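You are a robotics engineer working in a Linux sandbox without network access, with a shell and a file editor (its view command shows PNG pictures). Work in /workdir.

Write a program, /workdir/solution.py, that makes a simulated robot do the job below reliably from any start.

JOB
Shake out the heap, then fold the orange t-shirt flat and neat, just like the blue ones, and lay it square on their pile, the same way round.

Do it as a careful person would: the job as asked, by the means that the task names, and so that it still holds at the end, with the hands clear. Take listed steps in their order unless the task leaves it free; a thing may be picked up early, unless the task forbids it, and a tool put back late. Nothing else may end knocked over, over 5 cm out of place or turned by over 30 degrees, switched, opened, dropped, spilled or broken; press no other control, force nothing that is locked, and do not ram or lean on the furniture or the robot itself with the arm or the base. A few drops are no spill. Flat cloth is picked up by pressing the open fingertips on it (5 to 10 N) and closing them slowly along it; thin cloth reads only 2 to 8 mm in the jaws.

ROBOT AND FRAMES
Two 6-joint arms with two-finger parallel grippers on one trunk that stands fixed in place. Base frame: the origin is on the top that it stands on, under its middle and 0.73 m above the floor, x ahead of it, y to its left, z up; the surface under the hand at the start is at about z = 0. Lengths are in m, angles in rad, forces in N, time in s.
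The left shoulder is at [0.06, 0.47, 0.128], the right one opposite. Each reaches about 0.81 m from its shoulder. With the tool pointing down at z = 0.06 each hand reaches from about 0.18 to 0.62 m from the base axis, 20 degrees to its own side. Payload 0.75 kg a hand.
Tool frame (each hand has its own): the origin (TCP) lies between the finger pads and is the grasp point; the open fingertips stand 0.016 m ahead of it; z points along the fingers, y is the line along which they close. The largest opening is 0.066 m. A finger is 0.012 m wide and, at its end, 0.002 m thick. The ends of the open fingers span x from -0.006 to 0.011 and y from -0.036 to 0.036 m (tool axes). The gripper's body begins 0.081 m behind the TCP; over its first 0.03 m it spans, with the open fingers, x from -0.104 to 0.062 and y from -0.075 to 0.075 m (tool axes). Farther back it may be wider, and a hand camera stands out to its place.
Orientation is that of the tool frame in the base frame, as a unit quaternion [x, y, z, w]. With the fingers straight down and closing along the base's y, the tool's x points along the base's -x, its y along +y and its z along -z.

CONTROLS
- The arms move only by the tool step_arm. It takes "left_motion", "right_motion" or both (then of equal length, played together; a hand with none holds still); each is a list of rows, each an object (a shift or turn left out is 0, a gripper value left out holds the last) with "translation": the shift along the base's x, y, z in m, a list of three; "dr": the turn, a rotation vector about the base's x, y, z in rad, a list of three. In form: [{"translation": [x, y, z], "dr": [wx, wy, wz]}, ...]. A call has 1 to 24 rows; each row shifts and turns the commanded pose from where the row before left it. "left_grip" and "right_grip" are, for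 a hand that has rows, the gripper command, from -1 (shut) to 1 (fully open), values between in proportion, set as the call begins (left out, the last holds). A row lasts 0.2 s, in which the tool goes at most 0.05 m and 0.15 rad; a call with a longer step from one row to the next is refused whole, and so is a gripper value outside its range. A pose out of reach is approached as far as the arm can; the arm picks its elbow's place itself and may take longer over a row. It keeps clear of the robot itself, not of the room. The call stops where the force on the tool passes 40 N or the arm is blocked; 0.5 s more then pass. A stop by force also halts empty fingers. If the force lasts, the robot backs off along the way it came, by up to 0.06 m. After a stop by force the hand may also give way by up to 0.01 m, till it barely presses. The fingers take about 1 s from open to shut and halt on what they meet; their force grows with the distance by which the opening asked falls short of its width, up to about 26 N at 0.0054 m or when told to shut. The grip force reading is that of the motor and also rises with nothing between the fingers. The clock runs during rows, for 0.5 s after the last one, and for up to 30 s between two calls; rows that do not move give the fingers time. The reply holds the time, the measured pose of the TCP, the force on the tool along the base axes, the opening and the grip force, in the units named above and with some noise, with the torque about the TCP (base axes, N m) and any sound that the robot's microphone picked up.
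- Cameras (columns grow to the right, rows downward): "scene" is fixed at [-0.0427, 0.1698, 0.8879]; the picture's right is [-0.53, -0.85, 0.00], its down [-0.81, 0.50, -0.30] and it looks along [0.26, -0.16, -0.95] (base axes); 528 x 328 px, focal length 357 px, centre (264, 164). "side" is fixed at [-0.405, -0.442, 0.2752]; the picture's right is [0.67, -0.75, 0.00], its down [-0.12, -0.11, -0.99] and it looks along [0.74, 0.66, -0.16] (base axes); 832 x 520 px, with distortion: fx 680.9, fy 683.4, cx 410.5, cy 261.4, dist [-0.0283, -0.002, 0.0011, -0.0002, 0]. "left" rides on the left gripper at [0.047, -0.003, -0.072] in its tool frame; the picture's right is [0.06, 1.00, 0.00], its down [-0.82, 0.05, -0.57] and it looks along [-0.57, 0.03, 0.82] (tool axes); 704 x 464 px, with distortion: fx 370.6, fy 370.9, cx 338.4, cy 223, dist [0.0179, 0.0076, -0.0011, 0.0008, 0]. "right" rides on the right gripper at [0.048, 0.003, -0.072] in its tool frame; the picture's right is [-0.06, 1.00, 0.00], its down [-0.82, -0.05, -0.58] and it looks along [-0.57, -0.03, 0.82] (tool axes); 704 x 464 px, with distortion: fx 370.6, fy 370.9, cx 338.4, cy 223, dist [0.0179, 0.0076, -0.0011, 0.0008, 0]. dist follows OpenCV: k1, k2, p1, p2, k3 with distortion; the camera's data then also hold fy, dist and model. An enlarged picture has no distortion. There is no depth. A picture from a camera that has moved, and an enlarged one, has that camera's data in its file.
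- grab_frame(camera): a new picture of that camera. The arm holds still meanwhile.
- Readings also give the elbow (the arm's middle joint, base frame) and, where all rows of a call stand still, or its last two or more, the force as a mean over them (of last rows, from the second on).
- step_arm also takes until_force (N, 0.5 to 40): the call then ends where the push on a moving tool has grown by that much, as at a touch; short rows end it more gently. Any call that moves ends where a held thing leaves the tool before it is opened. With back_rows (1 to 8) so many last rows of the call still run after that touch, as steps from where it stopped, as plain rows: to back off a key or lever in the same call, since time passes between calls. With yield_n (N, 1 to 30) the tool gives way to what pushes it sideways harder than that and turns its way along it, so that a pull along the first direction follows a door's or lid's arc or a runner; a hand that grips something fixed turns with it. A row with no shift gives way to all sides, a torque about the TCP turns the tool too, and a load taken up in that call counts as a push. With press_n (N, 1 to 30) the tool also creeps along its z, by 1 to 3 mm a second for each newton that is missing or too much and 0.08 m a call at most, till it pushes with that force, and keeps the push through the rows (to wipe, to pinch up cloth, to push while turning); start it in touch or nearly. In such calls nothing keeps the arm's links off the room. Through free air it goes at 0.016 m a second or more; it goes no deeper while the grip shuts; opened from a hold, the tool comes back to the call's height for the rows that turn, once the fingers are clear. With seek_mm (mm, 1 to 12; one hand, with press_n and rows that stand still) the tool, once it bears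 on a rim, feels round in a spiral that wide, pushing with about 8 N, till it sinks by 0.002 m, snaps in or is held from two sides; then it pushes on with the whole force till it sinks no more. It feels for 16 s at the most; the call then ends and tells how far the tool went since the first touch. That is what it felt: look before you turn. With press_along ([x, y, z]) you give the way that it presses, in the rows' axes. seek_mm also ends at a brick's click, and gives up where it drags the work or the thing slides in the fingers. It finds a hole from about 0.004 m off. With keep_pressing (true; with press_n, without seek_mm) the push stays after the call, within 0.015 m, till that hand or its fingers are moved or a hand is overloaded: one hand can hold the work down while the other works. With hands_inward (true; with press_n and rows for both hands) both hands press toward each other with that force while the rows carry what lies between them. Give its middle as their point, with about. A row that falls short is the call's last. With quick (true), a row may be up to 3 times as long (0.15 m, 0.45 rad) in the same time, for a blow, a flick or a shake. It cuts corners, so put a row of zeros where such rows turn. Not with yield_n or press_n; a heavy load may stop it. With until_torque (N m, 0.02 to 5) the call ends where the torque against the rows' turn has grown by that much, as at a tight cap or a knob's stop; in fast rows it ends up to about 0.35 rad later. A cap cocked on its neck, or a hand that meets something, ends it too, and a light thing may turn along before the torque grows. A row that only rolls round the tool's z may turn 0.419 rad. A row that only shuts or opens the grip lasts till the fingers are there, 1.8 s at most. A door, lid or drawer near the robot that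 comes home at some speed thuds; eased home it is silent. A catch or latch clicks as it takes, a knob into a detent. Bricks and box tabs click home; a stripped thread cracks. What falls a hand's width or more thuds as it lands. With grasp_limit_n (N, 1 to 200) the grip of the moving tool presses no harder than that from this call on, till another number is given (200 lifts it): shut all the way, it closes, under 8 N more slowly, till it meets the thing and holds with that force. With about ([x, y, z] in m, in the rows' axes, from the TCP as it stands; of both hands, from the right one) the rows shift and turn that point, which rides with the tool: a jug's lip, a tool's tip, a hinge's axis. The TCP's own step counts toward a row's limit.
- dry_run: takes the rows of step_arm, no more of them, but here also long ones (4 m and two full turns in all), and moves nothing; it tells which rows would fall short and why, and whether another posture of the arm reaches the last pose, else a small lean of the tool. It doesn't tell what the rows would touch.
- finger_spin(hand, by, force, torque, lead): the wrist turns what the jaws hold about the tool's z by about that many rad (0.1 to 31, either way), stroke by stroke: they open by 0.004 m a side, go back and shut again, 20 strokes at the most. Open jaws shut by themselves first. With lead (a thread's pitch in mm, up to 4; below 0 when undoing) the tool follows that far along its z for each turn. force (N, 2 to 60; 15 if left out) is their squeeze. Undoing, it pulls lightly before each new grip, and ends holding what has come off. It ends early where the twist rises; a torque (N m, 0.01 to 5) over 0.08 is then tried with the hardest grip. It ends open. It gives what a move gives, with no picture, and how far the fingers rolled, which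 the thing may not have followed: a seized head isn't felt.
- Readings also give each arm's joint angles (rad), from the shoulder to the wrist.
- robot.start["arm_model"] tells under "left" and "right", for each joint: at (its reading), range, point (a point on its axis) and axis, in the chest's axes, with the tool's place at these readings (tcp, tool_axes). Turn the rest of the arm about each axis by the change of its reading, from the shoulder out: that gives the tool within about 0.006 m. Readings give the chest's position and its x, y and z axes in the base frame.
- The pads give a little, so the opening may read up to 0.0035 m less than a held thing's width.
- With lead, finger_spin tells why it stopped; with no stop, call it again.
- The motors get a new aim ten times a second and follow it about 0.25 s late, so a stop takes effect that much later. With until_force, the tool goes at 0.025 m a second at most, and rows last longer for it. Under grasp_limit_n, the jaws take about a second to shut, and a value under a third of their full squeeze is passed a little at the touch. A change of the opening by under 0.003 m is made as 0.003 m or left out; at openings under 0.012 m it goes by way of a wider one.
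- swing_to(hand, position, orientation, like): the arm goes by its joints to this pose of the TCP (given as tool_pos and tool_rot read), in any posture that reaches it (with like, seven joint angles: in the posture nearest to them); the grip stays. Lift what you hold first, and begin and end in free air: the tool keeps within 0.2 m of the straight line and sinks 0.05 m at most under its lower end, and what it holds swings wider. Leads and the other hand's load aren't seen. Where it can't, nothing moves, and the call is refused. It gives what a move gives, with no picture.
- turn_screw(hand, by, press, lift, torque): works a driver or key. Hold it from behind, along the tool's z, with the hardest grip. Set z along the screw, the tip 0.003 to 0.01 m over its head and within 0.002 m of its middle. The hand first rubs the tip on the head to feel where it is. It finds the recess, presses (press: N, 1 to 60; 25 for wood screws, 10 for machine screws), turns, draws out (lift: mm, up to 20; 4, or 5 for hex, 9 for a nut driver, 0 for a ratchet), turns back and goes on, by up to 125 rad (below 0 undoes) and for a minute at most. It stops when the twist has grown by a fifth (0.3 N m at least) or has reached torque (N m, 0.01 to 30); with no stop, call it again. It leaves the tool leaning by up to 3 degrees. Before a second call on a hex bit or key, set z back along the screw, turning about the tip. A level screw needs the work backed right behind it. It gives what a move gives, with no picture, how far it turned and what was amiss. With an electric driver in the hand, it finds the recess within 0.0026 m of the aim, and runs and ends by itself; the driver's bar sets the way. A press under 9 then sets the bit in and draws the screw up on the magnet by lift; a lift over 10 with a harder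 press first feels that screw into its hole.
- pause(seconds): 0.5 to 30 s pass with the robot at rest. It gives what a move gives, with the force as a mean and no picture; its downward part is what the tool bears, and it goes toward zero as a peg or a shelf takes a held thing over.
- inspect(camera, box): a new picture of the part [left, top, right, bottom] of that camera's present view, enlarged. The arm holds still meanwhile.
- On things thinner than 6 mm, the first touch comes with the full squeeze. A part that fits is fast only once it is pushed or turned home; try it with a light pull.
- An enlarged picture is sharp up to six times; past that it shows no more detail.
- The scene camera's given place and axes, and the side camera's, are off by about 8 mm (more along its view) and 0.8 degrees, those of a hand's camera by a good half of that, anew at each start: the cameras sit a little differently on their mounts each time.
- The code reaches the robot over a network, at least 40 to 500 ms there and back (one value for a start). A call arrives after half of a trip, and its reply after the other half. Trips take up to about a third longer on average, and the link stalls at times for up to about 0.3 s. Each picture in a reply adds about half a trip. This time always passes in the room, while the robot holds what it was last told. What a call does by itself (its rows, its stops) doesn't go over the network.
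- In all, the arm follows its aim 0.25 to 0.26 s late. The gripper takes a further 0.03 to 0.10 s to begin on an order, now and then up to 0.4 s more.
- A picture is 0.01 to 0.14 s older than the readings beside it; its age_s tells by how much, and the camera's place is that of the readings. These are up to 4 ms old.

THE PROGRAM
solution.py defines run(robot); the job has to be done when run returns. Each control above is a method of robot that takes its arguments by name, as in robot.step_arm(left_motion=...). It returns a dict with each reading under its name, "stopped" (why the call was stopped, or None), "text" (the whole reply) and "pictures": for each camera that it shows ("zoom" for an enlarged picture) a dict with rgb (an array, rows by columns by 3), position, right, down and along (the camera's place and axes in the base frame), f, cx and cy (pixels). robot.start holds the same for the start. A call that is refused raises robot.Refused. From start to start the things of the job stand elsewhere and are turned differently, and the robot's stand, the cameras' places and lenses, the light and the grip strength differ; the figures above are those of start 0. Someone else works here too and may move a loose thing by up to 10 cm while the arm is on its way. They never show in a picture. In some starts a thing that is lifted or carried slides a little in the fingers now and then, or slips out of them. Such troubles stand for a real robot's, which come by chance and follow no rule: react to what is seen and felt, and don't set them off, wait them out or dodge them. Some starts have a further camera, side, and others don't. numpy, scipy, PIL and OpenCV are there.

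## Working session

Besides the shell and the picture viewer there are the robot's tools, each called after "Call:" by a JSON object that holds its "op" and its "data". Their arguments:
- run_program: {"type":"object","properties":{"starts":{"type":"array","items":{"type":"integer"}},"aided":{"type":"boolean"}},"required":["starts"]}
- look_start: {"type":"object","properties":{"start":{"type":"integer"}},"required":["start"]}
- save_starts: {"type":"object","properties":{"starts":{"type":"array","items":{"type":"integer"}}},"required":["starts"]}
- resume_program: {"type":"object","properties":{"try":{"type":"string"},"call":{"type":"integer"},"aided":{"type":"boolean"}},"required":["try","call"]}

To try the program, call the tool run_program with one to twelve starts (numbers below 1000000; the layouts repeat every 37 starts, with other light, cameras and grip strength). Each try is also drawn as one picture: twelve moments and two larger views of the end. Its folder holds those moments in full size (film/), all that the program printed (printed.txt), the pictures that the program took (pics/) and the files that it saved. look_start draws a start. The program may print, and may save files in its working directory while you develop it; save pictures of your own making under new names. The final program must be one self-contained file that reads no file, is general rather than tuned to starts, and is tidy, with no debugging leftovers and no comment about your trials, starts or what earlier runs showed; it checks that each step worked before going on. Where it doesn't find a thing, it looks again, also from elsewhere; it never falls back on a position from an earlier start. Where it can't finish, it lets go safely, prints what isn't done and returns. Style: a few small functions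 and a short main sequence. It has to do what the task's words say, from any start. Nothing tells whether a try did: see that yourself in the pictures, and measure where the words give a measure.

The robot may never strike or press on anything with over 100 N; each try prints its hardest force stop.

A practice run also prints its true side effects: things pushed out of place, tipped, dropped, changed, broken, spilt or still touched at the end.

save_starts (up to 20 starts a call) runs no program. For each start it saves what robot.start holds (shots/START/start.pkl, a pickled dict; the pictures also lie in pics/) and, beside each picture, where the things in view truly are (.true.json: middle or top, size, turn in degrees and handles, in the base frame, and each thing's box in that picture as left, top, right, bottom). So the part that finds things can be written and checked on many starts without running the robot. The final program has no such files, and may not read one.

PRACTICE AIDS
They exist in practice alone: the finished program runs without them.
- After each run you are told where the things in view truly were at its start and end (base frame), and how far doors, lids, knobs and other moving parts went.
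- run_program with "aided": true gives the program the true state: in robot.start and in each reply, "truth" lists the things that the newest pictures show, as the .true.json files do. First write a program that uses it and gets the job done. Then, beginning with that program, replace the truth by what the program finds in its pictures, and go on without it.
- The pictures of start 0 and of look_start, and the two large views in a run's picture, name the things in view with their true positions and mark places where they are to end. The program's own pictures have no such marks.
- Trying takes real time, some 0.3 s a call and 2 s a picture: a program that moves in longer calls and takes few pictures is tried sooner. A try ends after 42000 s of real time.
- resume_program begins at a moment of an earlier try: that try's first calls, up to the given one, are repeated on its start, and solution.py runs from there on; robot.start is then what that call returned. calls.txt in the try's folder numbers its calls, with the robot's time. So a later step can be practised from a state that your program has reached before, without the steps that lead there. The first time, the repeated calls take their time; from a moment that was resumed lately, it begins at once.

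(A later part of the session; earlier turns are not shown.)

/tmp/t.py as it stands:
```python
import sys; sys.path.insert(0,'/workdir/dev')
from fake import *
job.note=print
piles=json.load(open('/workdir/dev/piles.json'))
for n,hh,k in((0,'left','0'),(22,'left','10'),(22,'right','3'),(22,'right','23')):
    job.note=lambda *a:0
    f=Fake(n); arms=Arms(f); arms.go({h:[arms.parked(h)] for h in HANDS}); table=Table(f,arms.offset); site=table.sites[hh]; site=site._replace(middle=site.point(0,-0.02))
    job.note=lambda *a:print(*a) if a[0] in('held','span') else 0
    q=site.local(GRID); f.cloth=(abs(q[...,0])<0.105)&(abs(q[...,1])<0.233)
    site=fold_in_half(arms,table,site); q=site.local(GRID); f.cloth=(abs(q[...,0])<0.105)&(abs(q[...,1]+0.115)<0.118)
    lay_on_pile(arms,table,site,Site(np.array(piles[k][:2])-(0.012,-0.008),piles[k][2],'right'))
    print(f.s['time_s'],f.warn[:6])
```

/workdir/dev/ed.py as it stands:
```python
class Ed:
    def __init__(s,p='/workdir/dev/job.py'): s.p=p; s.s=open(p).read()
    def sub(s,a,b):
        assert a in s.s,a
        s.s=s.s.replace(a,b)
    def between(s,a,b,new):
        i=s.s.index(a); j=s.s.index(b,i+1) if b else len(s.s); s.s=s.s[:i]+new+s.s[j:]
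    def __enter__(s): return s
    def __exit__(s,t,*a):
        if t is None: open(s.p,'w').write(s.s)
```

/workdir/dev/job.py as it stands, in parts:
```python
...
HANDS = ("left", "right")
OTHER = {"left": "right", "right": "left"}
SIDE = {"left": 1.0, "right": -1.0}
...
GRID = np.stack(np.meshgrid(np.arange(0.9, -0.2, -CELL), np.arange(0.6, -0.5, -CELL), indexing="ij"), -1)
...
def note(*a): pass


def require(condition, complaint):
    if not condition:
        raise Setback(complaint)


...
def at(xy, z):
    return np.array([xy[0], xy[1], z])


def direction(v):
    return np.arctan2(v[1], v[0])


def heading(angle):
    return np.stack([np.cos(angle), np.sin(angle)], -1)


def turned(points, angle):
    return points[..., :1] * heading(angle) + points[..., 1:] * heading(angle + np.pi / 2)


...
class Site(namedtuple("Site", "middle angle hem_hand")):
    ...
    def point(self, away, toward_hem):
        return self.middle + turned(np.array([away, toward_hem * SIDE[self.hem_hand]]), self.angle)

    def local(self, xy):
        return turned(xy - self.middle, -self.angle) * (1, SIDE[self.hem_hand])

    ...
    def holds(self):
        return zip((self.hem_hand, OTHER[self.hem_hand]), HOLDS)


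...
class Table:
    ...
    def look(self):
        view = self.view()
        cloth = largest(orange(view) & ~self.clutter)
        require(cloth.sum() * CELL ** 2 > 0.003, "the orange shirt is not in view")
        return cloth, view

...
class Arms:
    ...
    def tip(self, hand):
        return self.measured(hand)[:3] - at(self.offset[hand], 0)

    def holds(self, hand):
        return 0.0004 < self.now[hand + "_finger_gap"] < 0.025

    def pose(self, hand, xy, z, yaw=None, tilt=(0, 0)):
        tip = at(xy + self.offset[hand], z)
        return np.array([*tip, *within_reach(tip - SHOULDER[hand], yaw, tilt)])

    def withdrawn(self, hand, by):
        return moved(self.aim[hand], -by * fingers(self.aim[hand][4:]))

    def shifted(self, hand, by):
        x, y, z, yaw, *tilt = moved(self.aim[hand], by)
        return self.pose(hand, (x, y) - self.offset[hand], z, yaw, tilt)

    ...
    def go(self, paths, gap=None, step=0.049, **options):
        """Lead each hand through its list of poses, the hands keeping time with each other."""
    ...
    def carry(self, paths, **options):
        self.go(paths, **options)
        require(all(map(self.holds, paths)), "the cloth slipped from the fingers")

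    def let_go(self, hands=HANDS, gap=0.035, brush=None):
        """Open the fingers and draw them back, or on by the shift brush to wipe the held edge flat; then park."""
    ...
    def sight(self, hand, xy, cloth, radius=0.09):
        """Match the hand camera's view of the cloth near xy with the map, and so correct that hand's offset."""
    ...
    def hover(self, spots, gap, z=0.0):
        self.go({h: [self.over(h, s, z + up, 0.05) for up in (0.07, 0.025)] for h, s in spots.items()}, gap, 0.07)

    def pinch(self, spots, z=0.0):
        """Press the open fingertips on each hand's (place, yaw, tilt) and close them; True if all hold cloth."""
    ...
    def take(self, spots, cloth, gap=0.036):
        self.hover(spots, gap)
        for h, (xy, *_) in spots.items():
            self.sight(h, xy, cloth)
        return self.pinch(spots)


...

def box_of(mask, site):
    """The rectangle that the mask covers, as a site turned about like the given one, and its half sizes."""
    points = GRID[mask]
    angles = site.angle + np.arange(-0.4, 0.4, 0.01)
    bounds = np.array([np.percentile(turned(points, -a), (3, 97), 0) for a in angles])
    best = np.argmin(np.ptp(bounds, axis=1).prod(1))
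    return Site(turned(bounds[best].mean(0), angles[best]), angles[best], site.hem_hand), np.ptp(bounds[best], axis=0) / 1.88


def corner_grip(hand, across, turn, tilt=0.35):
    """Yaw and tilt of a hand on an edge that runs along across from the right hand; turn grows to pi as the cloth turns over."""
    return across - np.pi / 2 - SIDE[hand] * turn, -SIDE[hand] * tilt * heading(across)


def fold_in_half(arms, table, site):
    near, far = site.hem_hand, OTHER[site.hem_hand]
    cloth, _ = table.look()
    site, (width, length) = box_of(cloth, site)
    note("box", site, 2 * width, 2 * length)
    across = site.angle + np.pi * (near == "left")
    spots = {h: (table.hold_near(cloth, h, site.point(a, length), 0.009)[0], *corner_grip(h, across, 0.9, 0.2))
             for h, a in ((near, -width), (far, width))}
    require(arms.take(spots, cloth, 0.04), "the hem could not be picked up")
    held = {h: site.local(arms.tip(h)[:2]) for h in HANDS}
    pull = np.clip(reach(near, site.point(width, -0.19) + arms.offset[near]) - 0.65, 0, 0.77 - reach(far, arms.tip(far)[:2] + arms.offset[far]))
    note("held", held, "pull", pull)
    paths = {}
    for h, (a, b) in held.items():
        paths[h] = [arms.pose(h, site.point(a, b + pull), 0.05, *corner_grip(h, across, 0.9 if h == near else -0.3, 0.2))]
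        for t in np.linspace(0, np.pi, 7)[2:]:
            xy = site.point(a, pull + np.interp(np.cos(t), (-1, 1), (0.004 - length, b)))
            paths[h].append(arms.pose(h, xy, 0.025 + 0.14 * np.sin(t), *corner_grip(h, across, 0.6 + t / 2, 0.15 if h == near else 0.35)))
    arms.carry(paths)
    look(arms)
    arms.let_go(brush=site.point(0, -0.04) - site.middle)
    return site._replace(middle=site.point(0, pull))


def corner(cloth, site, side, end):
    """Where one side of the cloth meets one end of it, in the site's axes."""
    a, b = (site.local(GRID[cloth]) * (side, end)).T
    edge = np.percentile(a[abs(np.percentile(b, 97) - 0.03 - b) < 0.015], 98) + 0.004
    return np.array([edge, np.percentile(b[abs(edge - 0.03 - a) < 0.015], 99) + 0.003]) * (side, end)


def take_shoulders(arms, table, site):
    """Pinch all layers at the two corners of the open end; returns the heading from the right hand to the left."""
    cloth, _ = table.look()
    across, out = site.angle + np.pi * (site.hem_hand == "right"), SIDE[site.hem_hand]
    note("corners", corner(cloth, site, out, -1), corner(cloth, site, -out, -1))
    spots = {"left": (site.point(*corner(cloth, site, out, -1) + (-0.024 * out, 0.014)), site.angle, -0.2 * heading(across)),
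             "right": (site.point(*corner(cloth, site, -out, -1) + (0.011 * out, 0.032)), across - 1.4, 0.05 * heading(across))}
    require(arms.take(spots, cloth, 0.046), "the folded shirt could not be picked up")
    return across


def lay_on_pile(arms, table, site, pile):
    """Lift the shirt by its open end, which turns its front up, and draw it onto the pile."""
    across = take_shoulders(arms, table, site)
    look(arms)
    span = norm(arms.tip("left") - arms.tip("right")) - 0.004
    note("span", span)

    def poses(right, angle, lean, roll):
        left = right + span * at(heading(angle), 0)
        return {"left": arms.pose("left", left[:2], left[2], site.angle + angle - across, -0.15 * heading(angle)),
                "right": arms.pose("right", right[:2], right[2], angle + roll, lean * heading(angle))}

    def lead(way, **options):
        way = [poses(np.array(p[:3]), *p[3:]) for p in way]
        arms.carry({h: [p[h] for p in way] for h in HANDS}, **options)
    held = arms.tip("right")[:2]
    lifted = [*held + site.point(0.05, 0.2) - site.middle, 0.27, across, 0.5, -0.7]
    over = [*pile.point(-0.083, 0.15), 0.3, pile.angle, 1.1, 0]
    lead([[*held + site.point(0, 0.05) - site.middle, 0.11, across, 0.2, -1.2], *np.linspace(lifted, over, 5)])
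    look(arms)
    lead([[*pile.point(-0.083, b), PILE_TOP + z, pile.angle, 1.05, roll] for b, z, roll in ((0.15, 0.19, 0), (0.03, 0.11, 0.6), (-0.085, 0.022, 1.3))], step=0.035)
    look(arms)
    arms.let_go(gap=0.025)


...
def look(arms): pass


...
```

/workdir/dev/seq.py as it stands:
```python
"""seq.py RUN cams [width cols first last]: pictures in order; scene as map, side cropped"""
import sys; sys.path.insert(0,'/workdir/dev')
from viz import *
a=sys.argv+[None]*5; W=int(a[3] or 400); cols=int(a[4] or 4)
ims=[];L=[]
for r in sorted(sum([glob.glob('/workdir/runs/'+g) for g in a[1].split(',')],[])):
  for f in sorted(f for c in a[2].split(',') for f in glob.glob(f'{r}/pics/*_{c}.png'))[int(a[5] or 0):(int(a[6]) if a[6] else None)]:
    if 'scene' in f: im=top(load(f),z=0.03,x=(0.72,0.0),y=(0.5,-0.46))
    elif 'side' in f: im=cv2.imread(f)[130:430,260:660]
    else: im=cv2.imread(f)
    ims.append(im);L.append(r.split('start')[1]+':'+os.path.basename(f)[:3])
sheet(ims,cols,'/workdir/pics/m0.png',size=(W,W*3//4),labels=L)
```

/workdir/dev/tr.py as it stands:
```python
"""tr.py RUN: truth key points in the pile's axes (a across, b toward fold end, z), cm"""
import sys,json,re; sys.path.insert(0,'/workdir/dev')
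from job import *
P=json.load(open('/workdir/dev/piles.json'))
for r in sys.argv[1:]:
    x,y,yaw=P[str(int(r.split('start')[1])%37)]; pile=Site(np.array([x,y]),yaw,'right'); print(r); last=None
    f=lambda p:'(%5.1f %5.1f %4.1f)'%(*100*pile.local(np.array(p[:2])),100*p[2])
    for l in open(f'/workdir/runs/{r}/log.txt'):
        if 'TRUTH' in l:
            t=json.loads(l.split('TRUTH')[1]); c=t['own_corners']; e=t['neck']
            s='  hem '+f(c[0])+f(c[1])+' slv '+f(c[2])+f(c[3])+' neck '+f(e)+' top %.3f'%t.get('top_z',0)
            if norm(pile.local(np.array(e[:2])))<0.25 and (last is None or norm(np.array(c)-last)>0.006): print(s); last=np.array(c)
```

Call:
{"op": "resume_program", "data": {"try": "016_start0", "call": 58, "aided": true}}

```text
start 0: the program ran to its end; ended at 155 s after 6 calls; force stops 0; side effects: gl tee is still touched; picture: runs/022_start0/film.png
truly, at the start (base frame, m): orange t-shirt middle [0.138, -0.108, 0.036], its own corners (two of the hem, then the upper outer ends) [[0.186, -0.167, 0.002], [0.117, -0.121, 0.002], [0.201, -0.022, 0.001], [0.121, -0.205, 0.001]], the middle of its top edge [0.114, -0.001, 0.001], 17% lying open; folded blue t-shirt middle [0.492, 0.158, 0.043], turned 62.0 degrees; folded blue t-shirt middle [0.481, 0.166, 0.022], turned 59.0 degrees; guest laundry board middle [0.498, 0.161, 0.007], turned 60.0 degrees
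truly, at the end (base frame, m): orange t-shirt middle [0.189, -0.012, 0.009], its own corners (two of the hem, then the upper outer ends) [[0.072, 0.215, 0.007], [0.148, 0.207, 0.018], [0.201, -0.135, 0.029], [0.244, -0.112, 0.011]], the middle of its top edge [0.252, -0.222, 0.002], 51% lying open; folded blue t-shirt middle [0.481, 0.166, 0.022], turned 59.0 degrees; folded blue t-shirt middle [0.492, 0.158, 0.043], turned 62.0 degrees; guest laundry board middle [0.498, 0.161, 0.007], turned 60.0 degrees
truly, parts that move: airer winch crank turns from 0 (shut) to 1440 (open) degrees: 0 at the start, 0 to 0 on the way, 0 at the end
EXC
```

```bash
cd /workdir && dev/lg 022_start0; python3 dev/tr.py 022_start0; rm -f pics/m0.png; python3 dev/seq.py '022*' scene,side,left,right 400 4 -13
```

```text
box Site(middle=array([0.1983,0.0218]),angle=(0.266),hem_hand='left') 0.195 0.472
2   t=147.9 L[0.0346,0.2064,0.0943] F[0.9,0.1,4.7] q=2.8 n=0 g=0.0406 R[0.2044,0.1826,0.0669] F[-3.8,-16.9,1.5] q=-0.1 n=0 g=0.0397
sight left [0.064 0.226] [-0.028 -0.002] 0.01
sight right [0.22  0.246] [-0.008 -0.01 ] 0.09
5  press_n=5 t=151.5 L[0.0357,0.2221,0.0203] F[-0.4,-1.8,4.9] q=2.8 n=0 g=0.0406 R[0.2157,0.2218,0.0267] F[-3.5,-14.1,8.2] q=-0.1 n=0 g=0.0394
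6  press_n=5 t=155.2 L[0.0354,0.2223,0.0144] F[-0.1,-0.2,6.6] q=2.8 n=18 g=0.0 R[0.2158,0.2245,0.0241] F[3.5,8.5,8.8] q=-0.1 n=26 g=0.0022
EXC le "/workdir/dev/resume.py",line 9,in go
    fn(robot,arms,table)
    ~~^^^^^^^^^^^^^^^^^^
  File "solution.py",line 9,in f
    site=fold_in_half(arms,table,site)
  File "/workdir/dev/job.py",line 648,in fold_in_half
    require(arms.take(spots,cloth,0.04),"the hem could not be picked up")
    ~~~~~~~^^^^^^^^^^^^^^^^^^^^^^^^^^^^^^^^^^^^^^^^^^^^^^^^^^^^^^^^^^^^^^^^^
  File "/workdir/dev/job.py",line 38,in require
    raise Setback(complaint)
job.Setback: the hem could not be picked up

022_start0
```

View /workdir/pics/m0.png

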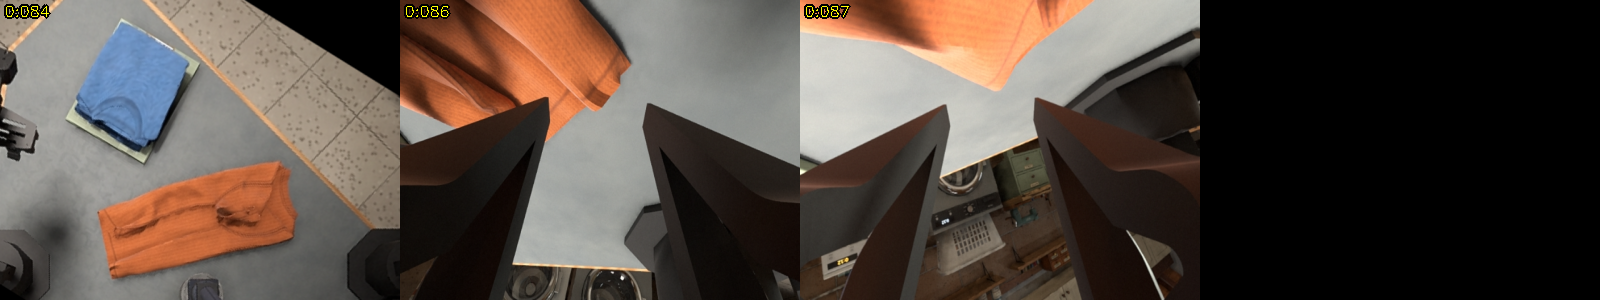

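```bash
cd /workdir && PYTHONPATH=dev python3 - <<'E'
from ed import Ed
with Ed() as e:
    e.sub("(0.58, 0.72), (0.01, 0.024))","(0.55, 0.72), (0.006, 0.022))")
    e.sub("[0.03] + 5 * [0]","[0.03] + 7 * [0]")
    e.between('    def take(self','# ---------------------------------------------------------------- spreading','''    def take(self, spots, cloth, gap=0.036, least=0.0004):
        """Pinch the cloth at each hand's spot, again where the jaws hold less than least."""
        for _ in range(3):
            self.hover(spots, gap)
            for h, (xy, *_) in spots.items():
                self.sight(h, xy, cloth)
            self.pinch(spots)
            spots = {h: (further_in(cloth, xy, 0.004), *rest) for h, (xy, *rest) in spots.items() if not self.holds(h, least)}
            if not spots:
                return True
            self.go({h: [self.withdrawn(h, by) for by in (0.005, 0.012)] for h in spots}, gap)
        return False


''')
    e.sub('''    def holds(self, hand):
        return 0.0004 <''','''    def holds(self, hand, least=0.0004):
        return least <''')
    e.sub('''    tip = points[norm(points - origin, axis=1).argmax()]
    inward = points[norm(points - tip, axis=1) < 0.05].mean(0) - tip
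    return tip + 0.016 * heading(direction(inward))
''','''    return further_in(cloth, points[norm(points - origin, axis=1).argmax()], 0.016)
''')
    e.sub('''def project(pic''','''def further_in(mask, xy, by):
    points = GRID[mask]
    distances = norm(points - xy, axis=1)
    return xy + by * heading(direction(points[distances < distances.min() + 0.05].mean(0) - xy))


def project(pic''')
E
```

```text
(no output)
```

Call:
{"op": "resume_program", "data": {"try": "016_start0", "call": 58, "aided": true}}

```text
start 0: the program ran to its end; ended at 190 s after 24 calls; force stops 0; side effects: gl tee is still touched; picture: runs/023_start0/film.png
truly, at the start (base frame, m): orange t-shirt middle [0.138, -0.108, 0.036], its own corners (two of the hem, then the upper outer ends) [[0.186, -0.167, 0.002], [0.117, -0.121, 0.002], [0.201, -0.022, 0.001], [0.121, -0.205, 0.001]], the middle of its top edge [0.114, -0.001, 0.001], 17% lying open; folded blue t-shirt middle [0.492, 0.158, 0.043], turned 62.0 degrees; folded blue t-shirt middle [0.481, 0.166, 0.022], turned 59.0 degrees; guest laundry board middle [0.498, 0.161, 0.007], turned 60.0 degrees
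truly, at the end (base frame, m): orange t-shirt middle [0.205, -0.11, 0.014], its own corners (two of the hem, then the upper outer ends) [[0.189, -0.234, 0.008], [0.337, -0.148, 0.001], [0.177, -0.132, 0.028], [0.233, -0.119, 0.01]], the middle of its top edge [0.227, -0.228, 0.002], 29% lying open; folded blue t-shirt middle [0.492, 0.158, 0.043], turned 62.0 degrees; folded blue t-shirt middle [0.481, 0.166, 0.022], turned 59.0 degrees; guest laundry board middle [0.498, 0.161, 0.007], turned 60.0 degrees
truly, parts that move: airer winch crank turns from 0 (shut) to 1440 (open) degrees: 0 at the start, 0 to 0 on the way, 0 at the end
EXC
```

```bash
cd /workdir && dev/lg 023_start0; python3 dev/tr.py 023_start0; rm -f pics/m0.png; python3 dev/seq.py '023*' scene,side,left,right 400 4 -12
```

```text
box Site(middle=array([0.1983,0.0218]),angle=(0.266),hem_hand='left') 0.195 0.472
2   t=147.9 L[0.0346,0.2064,0.0943] F[0.9,0.1,4.7] q=2.8 n=0 g=0.0406 R[0.2044,0.1826,0.0669] F[-3.8,-16.9,1.5] q=-0.1 n=0 g=0.0397
sight left [0.064 0.226] [-0.028 -0.002] 0.01
sight right [0.22  0.246] [-0.008 -0.01 ] 0.09
5  press_n=5 t=151.8 L[0.0354,0.2219,0.0178] F[-0.4,1.3,13.4] q=2.8 n=0 g=0.0406 R[0.2152,0.2217,0.0266] F[-4.6,-19.9,8.8] q=-0.1 n=0 g=0.0394
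6  press_n=5 t=155.2 L[0.0344,0.2227,0.0144] F[-2.2,1.0,6.4] q=2.8 n=17 g=0.0 R[0.2151,0.2244,0.0245] F[2.0,3.9,7.6] q=-0.1 n=26 g=0.0019
7  t=156.5 L[0.0349,0.227,0.018] F[0.1,0.6,-7.3] q=2.8 n=0 g=0.04
8   t=158.0 L[0.029,0.2172,0.0981] F[0.1,0.1,4.0] q=2.8 n=0 g=0.04
sight left [0.067 0.224] [-0.024 -0.004] 0.012
10  press_n=5 t=161.3 L[0.0414,0.2172,0.0178] F[-2.0,-0.6,18.5] q=2.8 n=0 g=0.04
11  press_n=5 t=164.5 L[0.0418,0.2172,0.0158] F[1.1,3.0,6.8] q=2.8 n=26 g=0.0022
held {'left': array([-0.0722, 0.2272]),'right': array([0.0836,0.2102])} pull 0.012
12  t=170.2 L[0.1581,-0.2032,0.0393] F[-0.1,-3.0,2.7] q=1.3 n=26 g=0.0019 R[0.3325,-0.1752,0.039] F[3.2,4.5,2.1] q=-2.8 n=26 g=0.0019
15   t=175.9 L[0.2662,0.4105,0.1936] F[2.0,-2.3,-5.1] q=0.0 n=0 g=0.035 R[0.2867,-0.4265,0.1933] F[9.0,2.3,1.6] q=0.0 n=0 g=0.035
corners [ 0.1316 -0.241 ] [-0.1094 -0.2545]
17   t=179.3 L[0.3339,-0.1203,0.0719] F[-5.0,10.3,1.1] q=-0.1 n=0 g=0.0459 R[0.1501,-0.2193,0.0932] F[0.8,0.3,5.7] q=2.4 n=0 g=0.0459
sight left [ 0.359 -0.157] [-0.002 -0.022] 0.152
sight right [ 0.159 -0.207] [-0.022 -0.028] 0.021
20  press_n=5 t=183.5 L[0.361,-0.1697,0.0286] F[-6.7,12.8,7.3] q=-0.1 n=0 g=0.0456 R[0.1388,-0.2341,0.0199] F[0.5,0.3,9.4] q=2.5 n=0 g=0.0462
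21  press_n=5 t=186.8 L[0.3618,-0.1694,0.0206] F[5.3,-6.1,11.0] q=-0.1 n=20 g=0.0 R[0.139,-0.2339,0.0208] F[0.7,0.4,9.1] q=2.5 n=26 g=0.0022
22  t=188.1 L[0.3473,-0.1695,0.0284] F[8.2,-21.6,5.8] q=-0.1 n=0 g=0.0446
23   t=189.7 L[0.3473,-0.1327,0.0666] F[2.3,-3.6,2.9] q=-0.1 n=0 g=0.0459
sight left [ 0.355 -0.155] [-0.014 -0.028] 0.205
EXC olded shirt could not be picked up")
            ~~~~~~~~~^^^^^^^^^^^^^^^^^^^^^
  File "/workdir/dev/job.py",line 454,in take
    self.sight(h,xy,cloth)
    ~~~~~~~~~~^^^^^^^^^^^^^^
  File "/workdir/dev/job.py",line 424,in sight
    require(wrong[best] < 0.2,"the cloth is not where it was seen")
    ~~~~~~~^^^^^^^^^^^^^^^^^^^^^^^^^^^^^^^^^^^^^^^^^^^^^^^^^^^^^^^^^
  File "/workdir/dev/job.py",line 38,in require
    raise Setback(complaint)
job.Setback: the cloth is not where it was seen

023_start0
```

View /workdir/pics/m0.png

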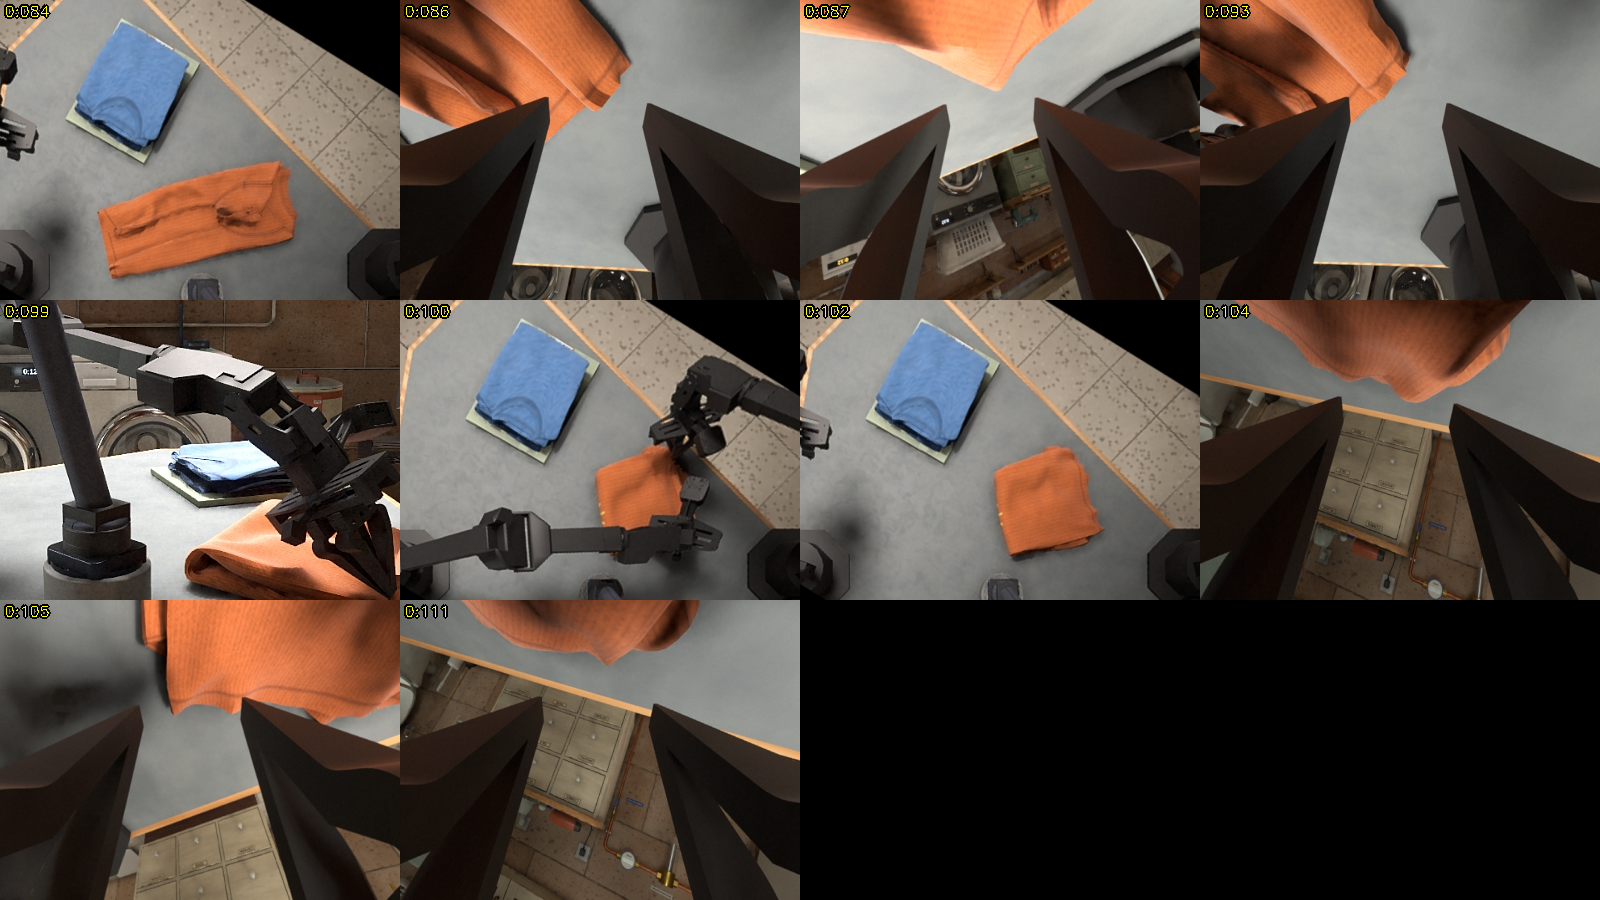

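```bash
cd /workdir && PYTHONPATH=dev python3 - <<'E'
from ed import Ed
with Ed() as e:
    e.between('def box_of','def corner_grip','''def corner(cloth, site, side, end, inside=(0, 0)):
    """The spot, in the site's axes, that lies so far inside one side and one end of the cloth."""
    a, b = (site.local(GRID[cloth]) * (side, end)).T
    edge = np.percentile(a[abs(np.percentile(b, 97) - 0.03 - b) < 0.015], 98) + 0.004
    return (np.array([edge, np.percentile(b[abs(edge - 0.025 - a) < 0.01], 99.5) + 0.002]) - inside) * (side, end)


''')
    e.between('def fold_in_half','def lay_on_pile','''def fold_in_half(arms, table, site):
    near, far = site.hem_hand, OTHER[site.hem_hand]
    cloth, _ = table.look()
    across = site.angle + np.pi * (near == "left")
    spots = {h: (site.point(*corner(cloth, site, side, 1, (0.017, 0.012))), *corner_grip(h, across, 1.1, 0.2)) for h, side in ((near, -1), (far, 1))}
    require(arms.take(spots, cloth, 0.04), "the hem could not be picked up")
    paths = {}
    for h, side in (near, -1), (far, 1):
        start, end = site.local(arms.tip(h)[:2]), corner(cloth, site, side, -1, (0.02, 0.002))
        note("hem", h, start, end)
        paths[h] = [arms.pose(h, site.point(*start), 0.05, *corner_grip(h, across, 1.1 if h == near else -0.3, 0.2))]
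        for t in np.linspace(0, np.pi, 7)[2:]:
            xy = site.point(*start + (end - start) * np.sin(t / 2) ** 2)
            paths[h].append(arms.pose(h, xy, 0.025 + 0.14 * np.sin(t), *corner_grip(h, across, 0.6 + t / 2, 0.15 if h == near else 0.35)))
    arms.carry(paths)
    arms.let_go(brush=site.point(0, -0.035) - site.middle)
    return site


def sides_of(site):
    """Which side of the folded shirt each hand takes, and the heading from the right hand to the left."""
    return {h: SIDE[h] * SIDE[site.hem_hand] for h in HANDS}, site.angle + np.pi * (site.hem_hand == "right")


def draw_to_middle(arms, table, site):
    """Draw the shirt by its fold until both hands reach its open end well."""
    (cloth, _), (sides, across) = table.look(), sides_of(site)
    spots = {h: (site.point(*corner(cloth, site, side, 1, (0.022, 0.008))), site.angle, -side * (0.3 + 0.2 * side) * heading(site.angle)) for h, side in sides.items()}
    require(arms.take(spots, cloth, 0.04), "the fold could not be picked up")
    way = site.point(0.02, 0.16) - site.middle
    arms.carry({h: [arms.shifted(h, at(way * part, 0.03)) for part in (0.1, 0.5, 1)] for h in HANDS}, step=0.03)
    look(arms)
    arms.let_go()
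    return site._replace(middle=site.middle + way)


def take_shoulders(arms, table, site):
    """Pinch all layers at the two corners of the open end; returns the heading from the right hand to the left."""
    (cloth, _), (sides, across) = table.look(), sides_of(site)
    grips = {"left": (site.angle, -0.15 * heading(across)), "right": (across - 0.3, 0.65 * heading(across - 0.3))}
    spots = {h: (site.point(*corner(cloth, site, side, -1, (0.026, 0.015))), *grips[h]) for h, side in sides.items()}
    require(arms.take(spots, cloth, 0.052), "the folded shirt could not be picked up")
    return across


''')
    e.sub("0.27, across, 0.5, -0.7]","0.27, across + 0.3, 0.8, 0]")
    e.sub("site.point(0.05, 0.2) - site.middle","site.point(0.06, 0.1) - site.middle")
    e.sub("site.point(0, 0.05) - site.middle, 0.11, across, 0.2, -1.2]","site.point(0.02, 0.02) - site.middle, 0.11, across, 0.65, -0.2]")
    e.sub("site.angle + angle - across, -0.15 * heading(angle))","site.angle + angle - across, turned(np.array([-0.1, -0.55 * max(roll, 0)]), angle))")
E
python3 /tmp/t.py | cut -c1-420
```

```text
span 0.1558075719188171
40.3 []
span 0.15543959173553965
40.4 [(33.9, 'r', [0.6, 0.27, -0.01, 0.6], [0.49, 0.2, 0.16]), (33.9, 'r', [0.61, 0.35, -0.01, 0.61], [0.48, 0.22, 0.14]), (33.9, 'r', [0.63, 0.32, -0.01, 0.63], [0.47, 0.24, 0.12]), (33.9, 'r', [0.64, 0.29, -0.01, 0.64], [0.46, 0.26, 0.1]), (33.9, 'r', [0.65, 0.26, -0.0, 0.65], [0.45, 0.28, 0.08]), (37.0, 'r', [0.65, 0.26, -0.0, 0.65], [0.45, 0.28, 0.09])]
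span 0.15458532226631477
43.3 [(36.6, 'r', [0.6, 0.2, -0.0, 0.6], [0.44, 0.23, 0.1]), (36.6, 'r', [0.61, 0.26, -0.0, 0.61], [0.43, 0.24, 0.08]), (39.8, 'r', [0.61, 0.26, -0.0, 0.61], [0.43, 0.24, 0.09]), (39.8, 'r', [0.61, 0.26, -0.0, 0.61], [0.43, 0.24, 0.09])]
span 0.15458532226631477
43.1 [(32.5, 'r', [0.6, 0.25, -0.0, 0.58], [0.61, 0.07, 0.3]), (32.5, 'r', [0.61, 0.3, -0.0, 0.58], [0.62, 0.07, 0.3]), (32.5, 'r', [0.61, 0.27, -0.0, 0.59], [0.63, 0.07, 0.31]), (36.5, 'r', [0.61, 0.28, -0.0, 0.59], [0.63, 0.07, 0.28]), (36.5, 'r', [0.6, 0.23, -0.0, 0.59], [0.63, 0.07, 0.25])]
```

Call:
{"op": "resume_program", "data": {"try": "016_start0", "call": 58, "aided": true}}

```text
start 0: the program ran to its end; ended at 180 s after 17 calls; force stops 0; side effects: gl tee is still touched; picture: runs/024_start0/film.png
truly, at the start (base frame, m): orange t-shirt middle [0.138, -0.108, 0.036], its own corners (two of the hem, then the upper outer ends) [[0.186, -0.167, 0.002], [0.117, -0.121, 0.002], [0.201, -0.022, 0.001], [0.121, -0.205, 0.001]], the middle of its top edge [0.114, -0.001, 0.001], 17% lying open; folded blue t-shirt middle [0.492, 0.158, 0.043], turned 62.0 degrees; folded blue t-shirt middle [0.481, 0.166, 0.022], turned 59.0 degrees; guest laundry board middle [0.498, 0.161, 0.007], turned 60.0 degrees
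truly, at the end (base frame, m): orange t-shirt middle [0.217, -0.128, 0.012], its own corners (two of the hem, then the upper outer ends) [[0.181, -0.269, 0.003], [0.363, -0.182, 0.001], [0.186, -0.151, 0.026], [0.24, -0.129, 0.01]], the middle of its top edge [0.245, -0.24, 0.002], 30% lying open; folded blue t-shirt middle [0.492, 0.158, 0.043], turned 62.0 degrees; guest laundry board middle [0.498, 0.161, 0.007], turned 60.0 degrees; folded blue t-shirt middle [0.481, 0.166, 0.022], turned 59.0 degrees
truly, parts that move: airer winch crank turns from 0 (shut) to 1440 (open) degrees: 0 at the start, 0 to 0 on the way, 0 at the end
EXC
```

```bash
cd /workdir && dev/lg 024_start0; python3 dev/tr.py 024_start0; rm -f pics/m0.png; python3 dev/seq.py '024*' scene,side 400 4 -12
```

```text
2   t=147.6 L[0.0411,0.2075,0.0961] F[0.9,-0.4,4.5] q=2.6 n=0 g=0.0406 R[0.1954,0.189,0.0647] F[-3.6,-16.1,1.8] q=-0.1 n=0 g=0.0397
sight left [0.071 0.226] [-0.028 -0.004] 0.044
sight right [0.213 0.255] [-0.01  -0.012] 0.064
5  press_n=5 t=151.4 L[0.0429,0.22,0.0174] F[0.0,-0.7,15.4] q=2.6 n=0 g=0.0406 R[0.206,0.2297,0.0261] F[-2.5,-13.4,8.7] q=-0.1 n=0 g=0.0394
6  press_n=5 t=154.9 L[0.0424,0.2216,0.0159] F[0.0,3.2,7.7] q=2.6 n=26 g=0.0019 R[0.2068,0.2303,0.0224] F[0.4,-2.4,7.3] q=-0.1 n=26 g=0.0031
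hem left [-0.0747  0.235 ] [-0.0781 -0.2177]
hem right [0.0718 0.23  ] [ 0.0825 -0.2348]
7  t=160.6 L[0.1451,-0.2055,0.0326] F[-0.5,18.5,1.6] q=1.3 n=26 g=0.0015 R[0.3281,-0.2049,0.0464] F[-0.5,0.7,4.6] q=-2.8 n=26 g=0.0028
8   t=165.1 L[0.2638,0.4123,0.1949] F[4.6,-1.2,-3.6] q=0.0 n=0 g=0.0347 R[0.2839,-0.4287,0.1953] F[8.7,2.8,2.0] q=0.0 n=0 g=0.0347
10   t=168.7 L[0.3356,-0.1405,0.0635] F[-6.6,12.8,1.3] q=-0.1 n=0 g=0.0518 R[0.1403,-0.2478,0.0836] F[-0.7,0.7,4.9] q=2.2 n=0 g=0.0518
sight left [ 0.376 -0.19 ] [ 0.02 -0.04] 0.16
sight right [ 0.189 -0.239] [-0.018 -0.028] 0.021
13  press_n=5 t=173.2 L[0.3925,-0.214,0.021] F[-4.9,12.1,9.9] q=-0.0 n=0 g=0.0518 R[0.163,-0.2626,0.0175] F[0.1,-0.5,11.2] q=2.4 n=0 g=0.0518
14  press_n=5 t=175.9 L[0.3913,-0.2142,0.0215] F[10.1,-16.4,8.6] q=-0.0 n=25 g=0.0003 R[0.1634,-0.2637,0.0176] F[-0.2,3.8,10.7] q=2.4 n=26 g=0.0031
15  t=177.6 L[0.3864,-0.2034,0.0199] F[9.4,-18.5,4.5] q=-0.1 n=0 g=0.0521
16   t=179.1 L[0.3692,-0.1709,0.0443] F[3.4,-7.3,0.1] q=-0.0 n=0 g=0.0521
sight left [ 0.373 -0.187] [ 0.04  -0.026] 0.272
EXC olded shirt could not be picked up")
            ~~~~~~~~~^^^^^^^^^^^^^^^^^^^^^
  File "/workdir/dev/job.py",line 454,in take
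    self.sight(h,xy,cloth)
    ~~~~~~~~~~^^^^^^^^^^^^^^
  File "/workdir/dev/job.py",line 424,in sight
    require(wrong[best] < 0.2,"the cloth is not where it was seen")
    ~~~~~~~^^^^^^^^^^^^^^^^^^^^^^^^^^^^^^^^^^^^^^^^^^^^^^^^^^^^^^^^^
  File "/workdir/dev/job.py",line 38,in require
    raise Setback(complaint)
job.Setback: the cloth is not where it was seen

024_start0
```

View /workdir/pics/m0.png

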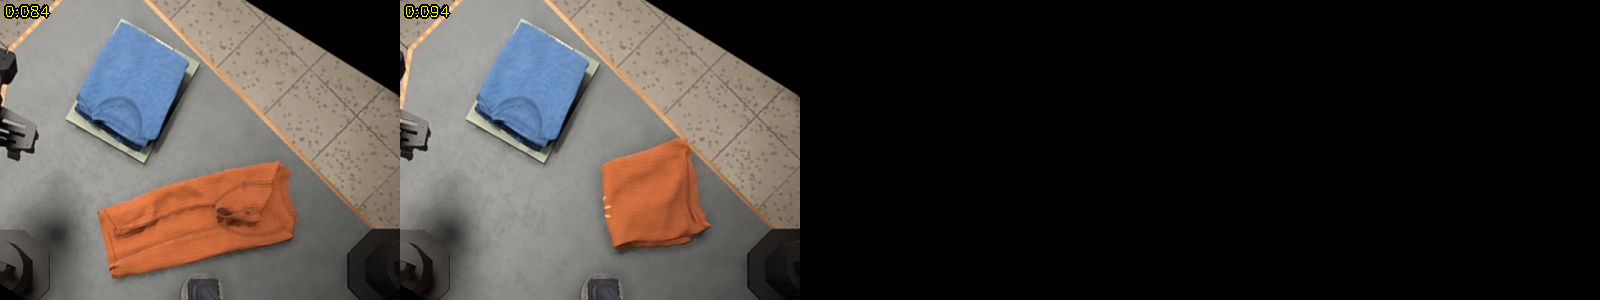

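```bash
cd /workdir && PYTHONPATH=dev python3 - <<'E'
from ed import Ed
with Ed() as e:
    e.sub("(0.02, 0.002))","(0.022, 0.032))")
    e.sub("    across = take_shoulders(arms, table, site)\n","    site = draw_to_middle(arms, table, site)\n    across = take_shoulders(arms, table, site)\n")
E
python3 /tmp/t.py | cut -c1-220
```

```text
span 0.1556907296323731
52.3 []
span 0.1555855643818005
52.4 [(45.9, 'r', [0.6, 0.29, -0.01, 0.6], [0.49, 0.2, 0.16]), (45.9, 'r', [0.62, 0.35, -0.01, 0.61], [0.48, 0.22, 0.14]), (45.9, 'r', [0.63, 0.32, -0.01, 0.63], [0.47, 0.24, 0.12]), (45.9, 'r', [0.64, 0.29, -0.01, 0.64]
span 0.15466272871405173
55.5 [(48.9, 'r', [0.6, 0.2, -0.0, 0.6], [0.44, 0.23, 0.1]), (48.9, 'r', [0.61, 0.26, 0.0, 0.61], [0.43, 0.24, 0.08]), (52.0, 'r', [0.61, 0.26, 0.0, 0.61], [0.43, 0.24, 0.09]), (52.0, 'r', [0.61, 0.26, 0.0, 0.61], [0.43,
span 0.15466272871405173
55.4 [(44.8, 'r', [0.6, 0.25, -0.0, 0.58], [0.61, 0.07, 0.3]), (44.8, 'r', [0.61, 0.3, -0.0, 0.58], [0.62, 0.07, 0.3]), (44.8, 'r', [0.61, 0.27, 0.0, 0.59], [0.63, 0.07, 0.31]), (48.8, 'r', [0.61, 0.28, 0.0, 0.59], [0.63
```

Call:
{"op": "resume_program", "data": {"try": "016_start0", "call": 58, "aided": true}}

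```text
start 0: the program ran to its end; ended at 227 s after 45 calls; force stops 0; side effects: none; picture: runs/025_start0/film.png
truly, at the start (base frame, m): orange t-shirt middle [0.138, -0.108, 0.036], its own corners (two of the hem, then the upper outer ends) [[0.186, -0.167, 0.002], [0.117, -0.121, 0.002], [0.201, -0.022, 0.001], [0.121, -0.205, 0.001]], the middle of its top edge [0.114, -0.001, 0.001], 17% lying open; folded blue t-shirt middle [0.492, 0.158, 0.043], turned 62.0 degrees; folded blue t-shirt middle [0.481, 0.166, 0.022], turned 59.0 degrees; guest laundry board middle [0.498, 0.161, 0.007], turned 60.0 degrees
truly, at the end (base frame, m): orange t-shirt middle [0.505, 0.106, 0.062], its own corners (two of the hem, then the upper outer ends) [[0.402, 0.15, 0.06], [0.457, 0.274, 0.07], [0.575, 0.104, 0.046], [0.533, 0.077, 0.084]], the middle of its top edge [0.483, 0.128, 0.089], 29% lying open; folded blue t-shirt middle [0.464, 0.179, 0.043], turned 53.0 degrees; folded blue t-shirt middle [0.481, 0.166, 0.022], turned 59.0 degrees; guest laundry board middle [0.498, 0.161, 0.007], turned 60.0 degrees
truly, parts that move: airer winch crank turns from 0 (shut) to 1440 (open) degrees: 0 at the start, 0 to 0 on the way, 0 at the end
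```

```bash
cd /workdir && dev/lg 025_start0 | tail -n +8; python3 dev/tr.py 025_start0; rm -f pics/m0.png; python3 dev/seq.py '025*' scene,side 400 4 -12
```

```text
7  t=160.7 L[0.1402,-0.1802,0.0346] F[-1.0,18.8,1.1] q=1.2 n=26 g=0.0022 R[0.3188,-0.1761,0.0438] F[0.9,2.9,3.3] q=-2.8 n=26 g=0.0031
8   t=165.2 L[0.2656,0.4094,0.1955] F[6.6,-2.2,-0.4] q=0.0 n=0 g=0.0353 R[0.2843,-0.4289,0.1941] F[8.6,2.7,3.2] q=0.0 n=0 g=0.035
10   t=168.3 L[0.3083,0.0297,0.0866] F[1.0,-1.8,4.2] q=1.1 n=0 g=0.0403 R[0.1203,-0.0193,0.0922] F[0.3,2.5,4.1] q=1.3 n=0 g=0.04
sight left [0.302 0.027] [-0.008 -0.016] 0.027
sight right [ 0.133 -0.005] [-0.02  -0.018] 0.052
13  press_n=5 t=172.2 L[0.3059,0.0149,0.0244] F[-7.3,9.0,6.7] q=1.1 n=0 g=0.04 R[0.1166,-0.0234,0.0227] F[-0.4,-0.8,7.6] q=1.3 n=0 g=0.0397
14  press_n=5 t=175.1 L[0.3047,0.0151,0.023] F[-2.0,4.6,8.4] q=1.1 n=20 g=0.0 R[0.1172,-0.0249,0.0226] F[1.6,-3.9,9.4] q=1.3 n=26 g=0.0065
15  t=176.4 L[0.3084,0.0162,0.0293] F[-11.2,11.4,-0.7] q=1.1 n=0 g=0.04
16   t=177.9 L[0.3234,0.0128,0.087] F[2.9,-4.3,2.1] q=1.1 n=0 g=0.04
sight left [0.301 0.023] [0.002 0.002] 0.059
18  press_n=5 t=181.0 L[0.3114,0.0276,0.0246] F[-4.7,8.9,6.7] q=1.0 n=0 g=0.0391
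19  press_n=5 t=183.5 L[0.3125,0.0269,0.023] F[3.6,-1.6,13.0] q=1.0 n=19 g=0.0
20  t=184.9 L[0.3132,0.0293,0.0253] F[-10.4,12.5,1.3] q=1.0 n=0 g=0.04
21   t=186.4 L[0.331,0.0265,0.0843] F[2.1,-1.6,4.7] q=1.1 n=0 g=0.04
sight left [0.299 0.019] [-0.04  -0.004] 0.104
23  press_n=5 t=189.8 L[0.2752,0.0214,0.0241] F[0.1,9.4,7.0] q=1.1 n=0 g=0.0394
24  press_n=5 t=192.7 L[0.2685,0.0161,0.0232] F[-1.0,3.0,8.6] q=1.1 n=26 g=0.0019
25  t=195.2 L[0.2479,0.1743,0.039] F[8.0,-7.9,-2.6] q=0.8 n=26 g=0.0019 R[0.0991,0.1267,0.0448] F[0.1,-18.1,0.5] q=1.3 n=26 g=0.0062
28   t=199.8 L[0.2528,0.4101,0.1956] F[6.5,-3.2,4.0] q=0.0 n=0 g=0.035 R[0.2692,-0.4337,0.1949] F[-1.0,-0.9,-6.2] q=0.0 n=0 g=0.0353
30   t=202.9 L[0.3082,0.02,0.0978] F[1.3,-1.8,3.6] q=1.2 n=0 g=0.0521 R[0.094,-0.0552,0.0859] F[-0.3,1.8,4.4] q=2.1 n=0 g=0.0521
sight left [0.337 0.023] [-0.018 -0.014] 0.035
sight right [ 0.149 -0.037] [-0.028 -0.024] 0.012
33  press_n=5 t=206.8 L[0.3208,0.007,0.0216] F[-2.0,3.0,9.8] q=1.2 n=1 g=0.0521 R[0.1158,-0.0601,0.0196] F[-1.9,0.6,10.2] q=2.2 n=0 g=0.0518
34  press_n=5 t=210.1 L[0.3212,0.0076,0.0227] F[-0.4,0.7,8.2] q=1.2 n=26 g=0.004 R[0.1169,-0.059,0.0197] F[0.1,-0.1,7.7] q=2.2 n=26 g=0.0031
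span 0.186
37  t=216.3 L[0.6618,0.18,0.3054] F[-8.3,4.1,-1.6] q=1.4 n=26 g=0.0037 R[0.5754,-0.013,0.2979] F[-16.1,-10.4,-6.6] q=-0.8 n=26 g=0.0031
40  t=220.9 L[0.4557,0.2885,0.0806] F[10.3,-3.8,-1.9] q=0.8 n=26 g=0.0037 R[0.3696,0.0975,0.0804] F[0.0,-3.4,4.0] q=-1.4 n=26 g=0.0031
43   t=225.9 L[0.2749,0.4016,0.1966] F[4.7,-2.3,-3.0] q=0.0 n=0 g=0.0248 R[0.2701,-0.4422,0.1955] F[8.6,1.8,2.3] q=-0.0 n=0 g=0.0251
025_start0
  hem ( -4.8  16.5 27.3)(  8.8  15.8 30.3) slv (  0.7  17.1  9.2)( -5.0  21.9 14.4) neck ( -2.9  17.7 20.0) top 0.316
  hem ( -5.0  16.5 27.2)(  8.8  15.9 30.3) slv (  0.5  15.6  9.2)( -5.4  20.8 13.7) neck ( -2.9  17.3 19.8) top 0.316
  hem ( -5.0  16.6 27.2)(  8.8  15.9 30.3) slv (  0.4  16.3  9.2)( -5.5  21.3 13.9) neck ( -2.9  17.6 19.9) top 0.316
  hem ( -5.0  -8.4  7.1)(  8.6  -8.0  7.5) slv ( -0.9   9.8  4.8)( -4.9   6.7  8.4) neck ( -3.0  -0.2  8.4) top 0.120
  hem ( -4.9  -7.6  6.0)(  8.6  -8.5  7.0) slv ( -0.9   9.9  4.6)( -5.2   7.4  8.4) neck ( -3.1   0.6  8.9) top 0.109
```

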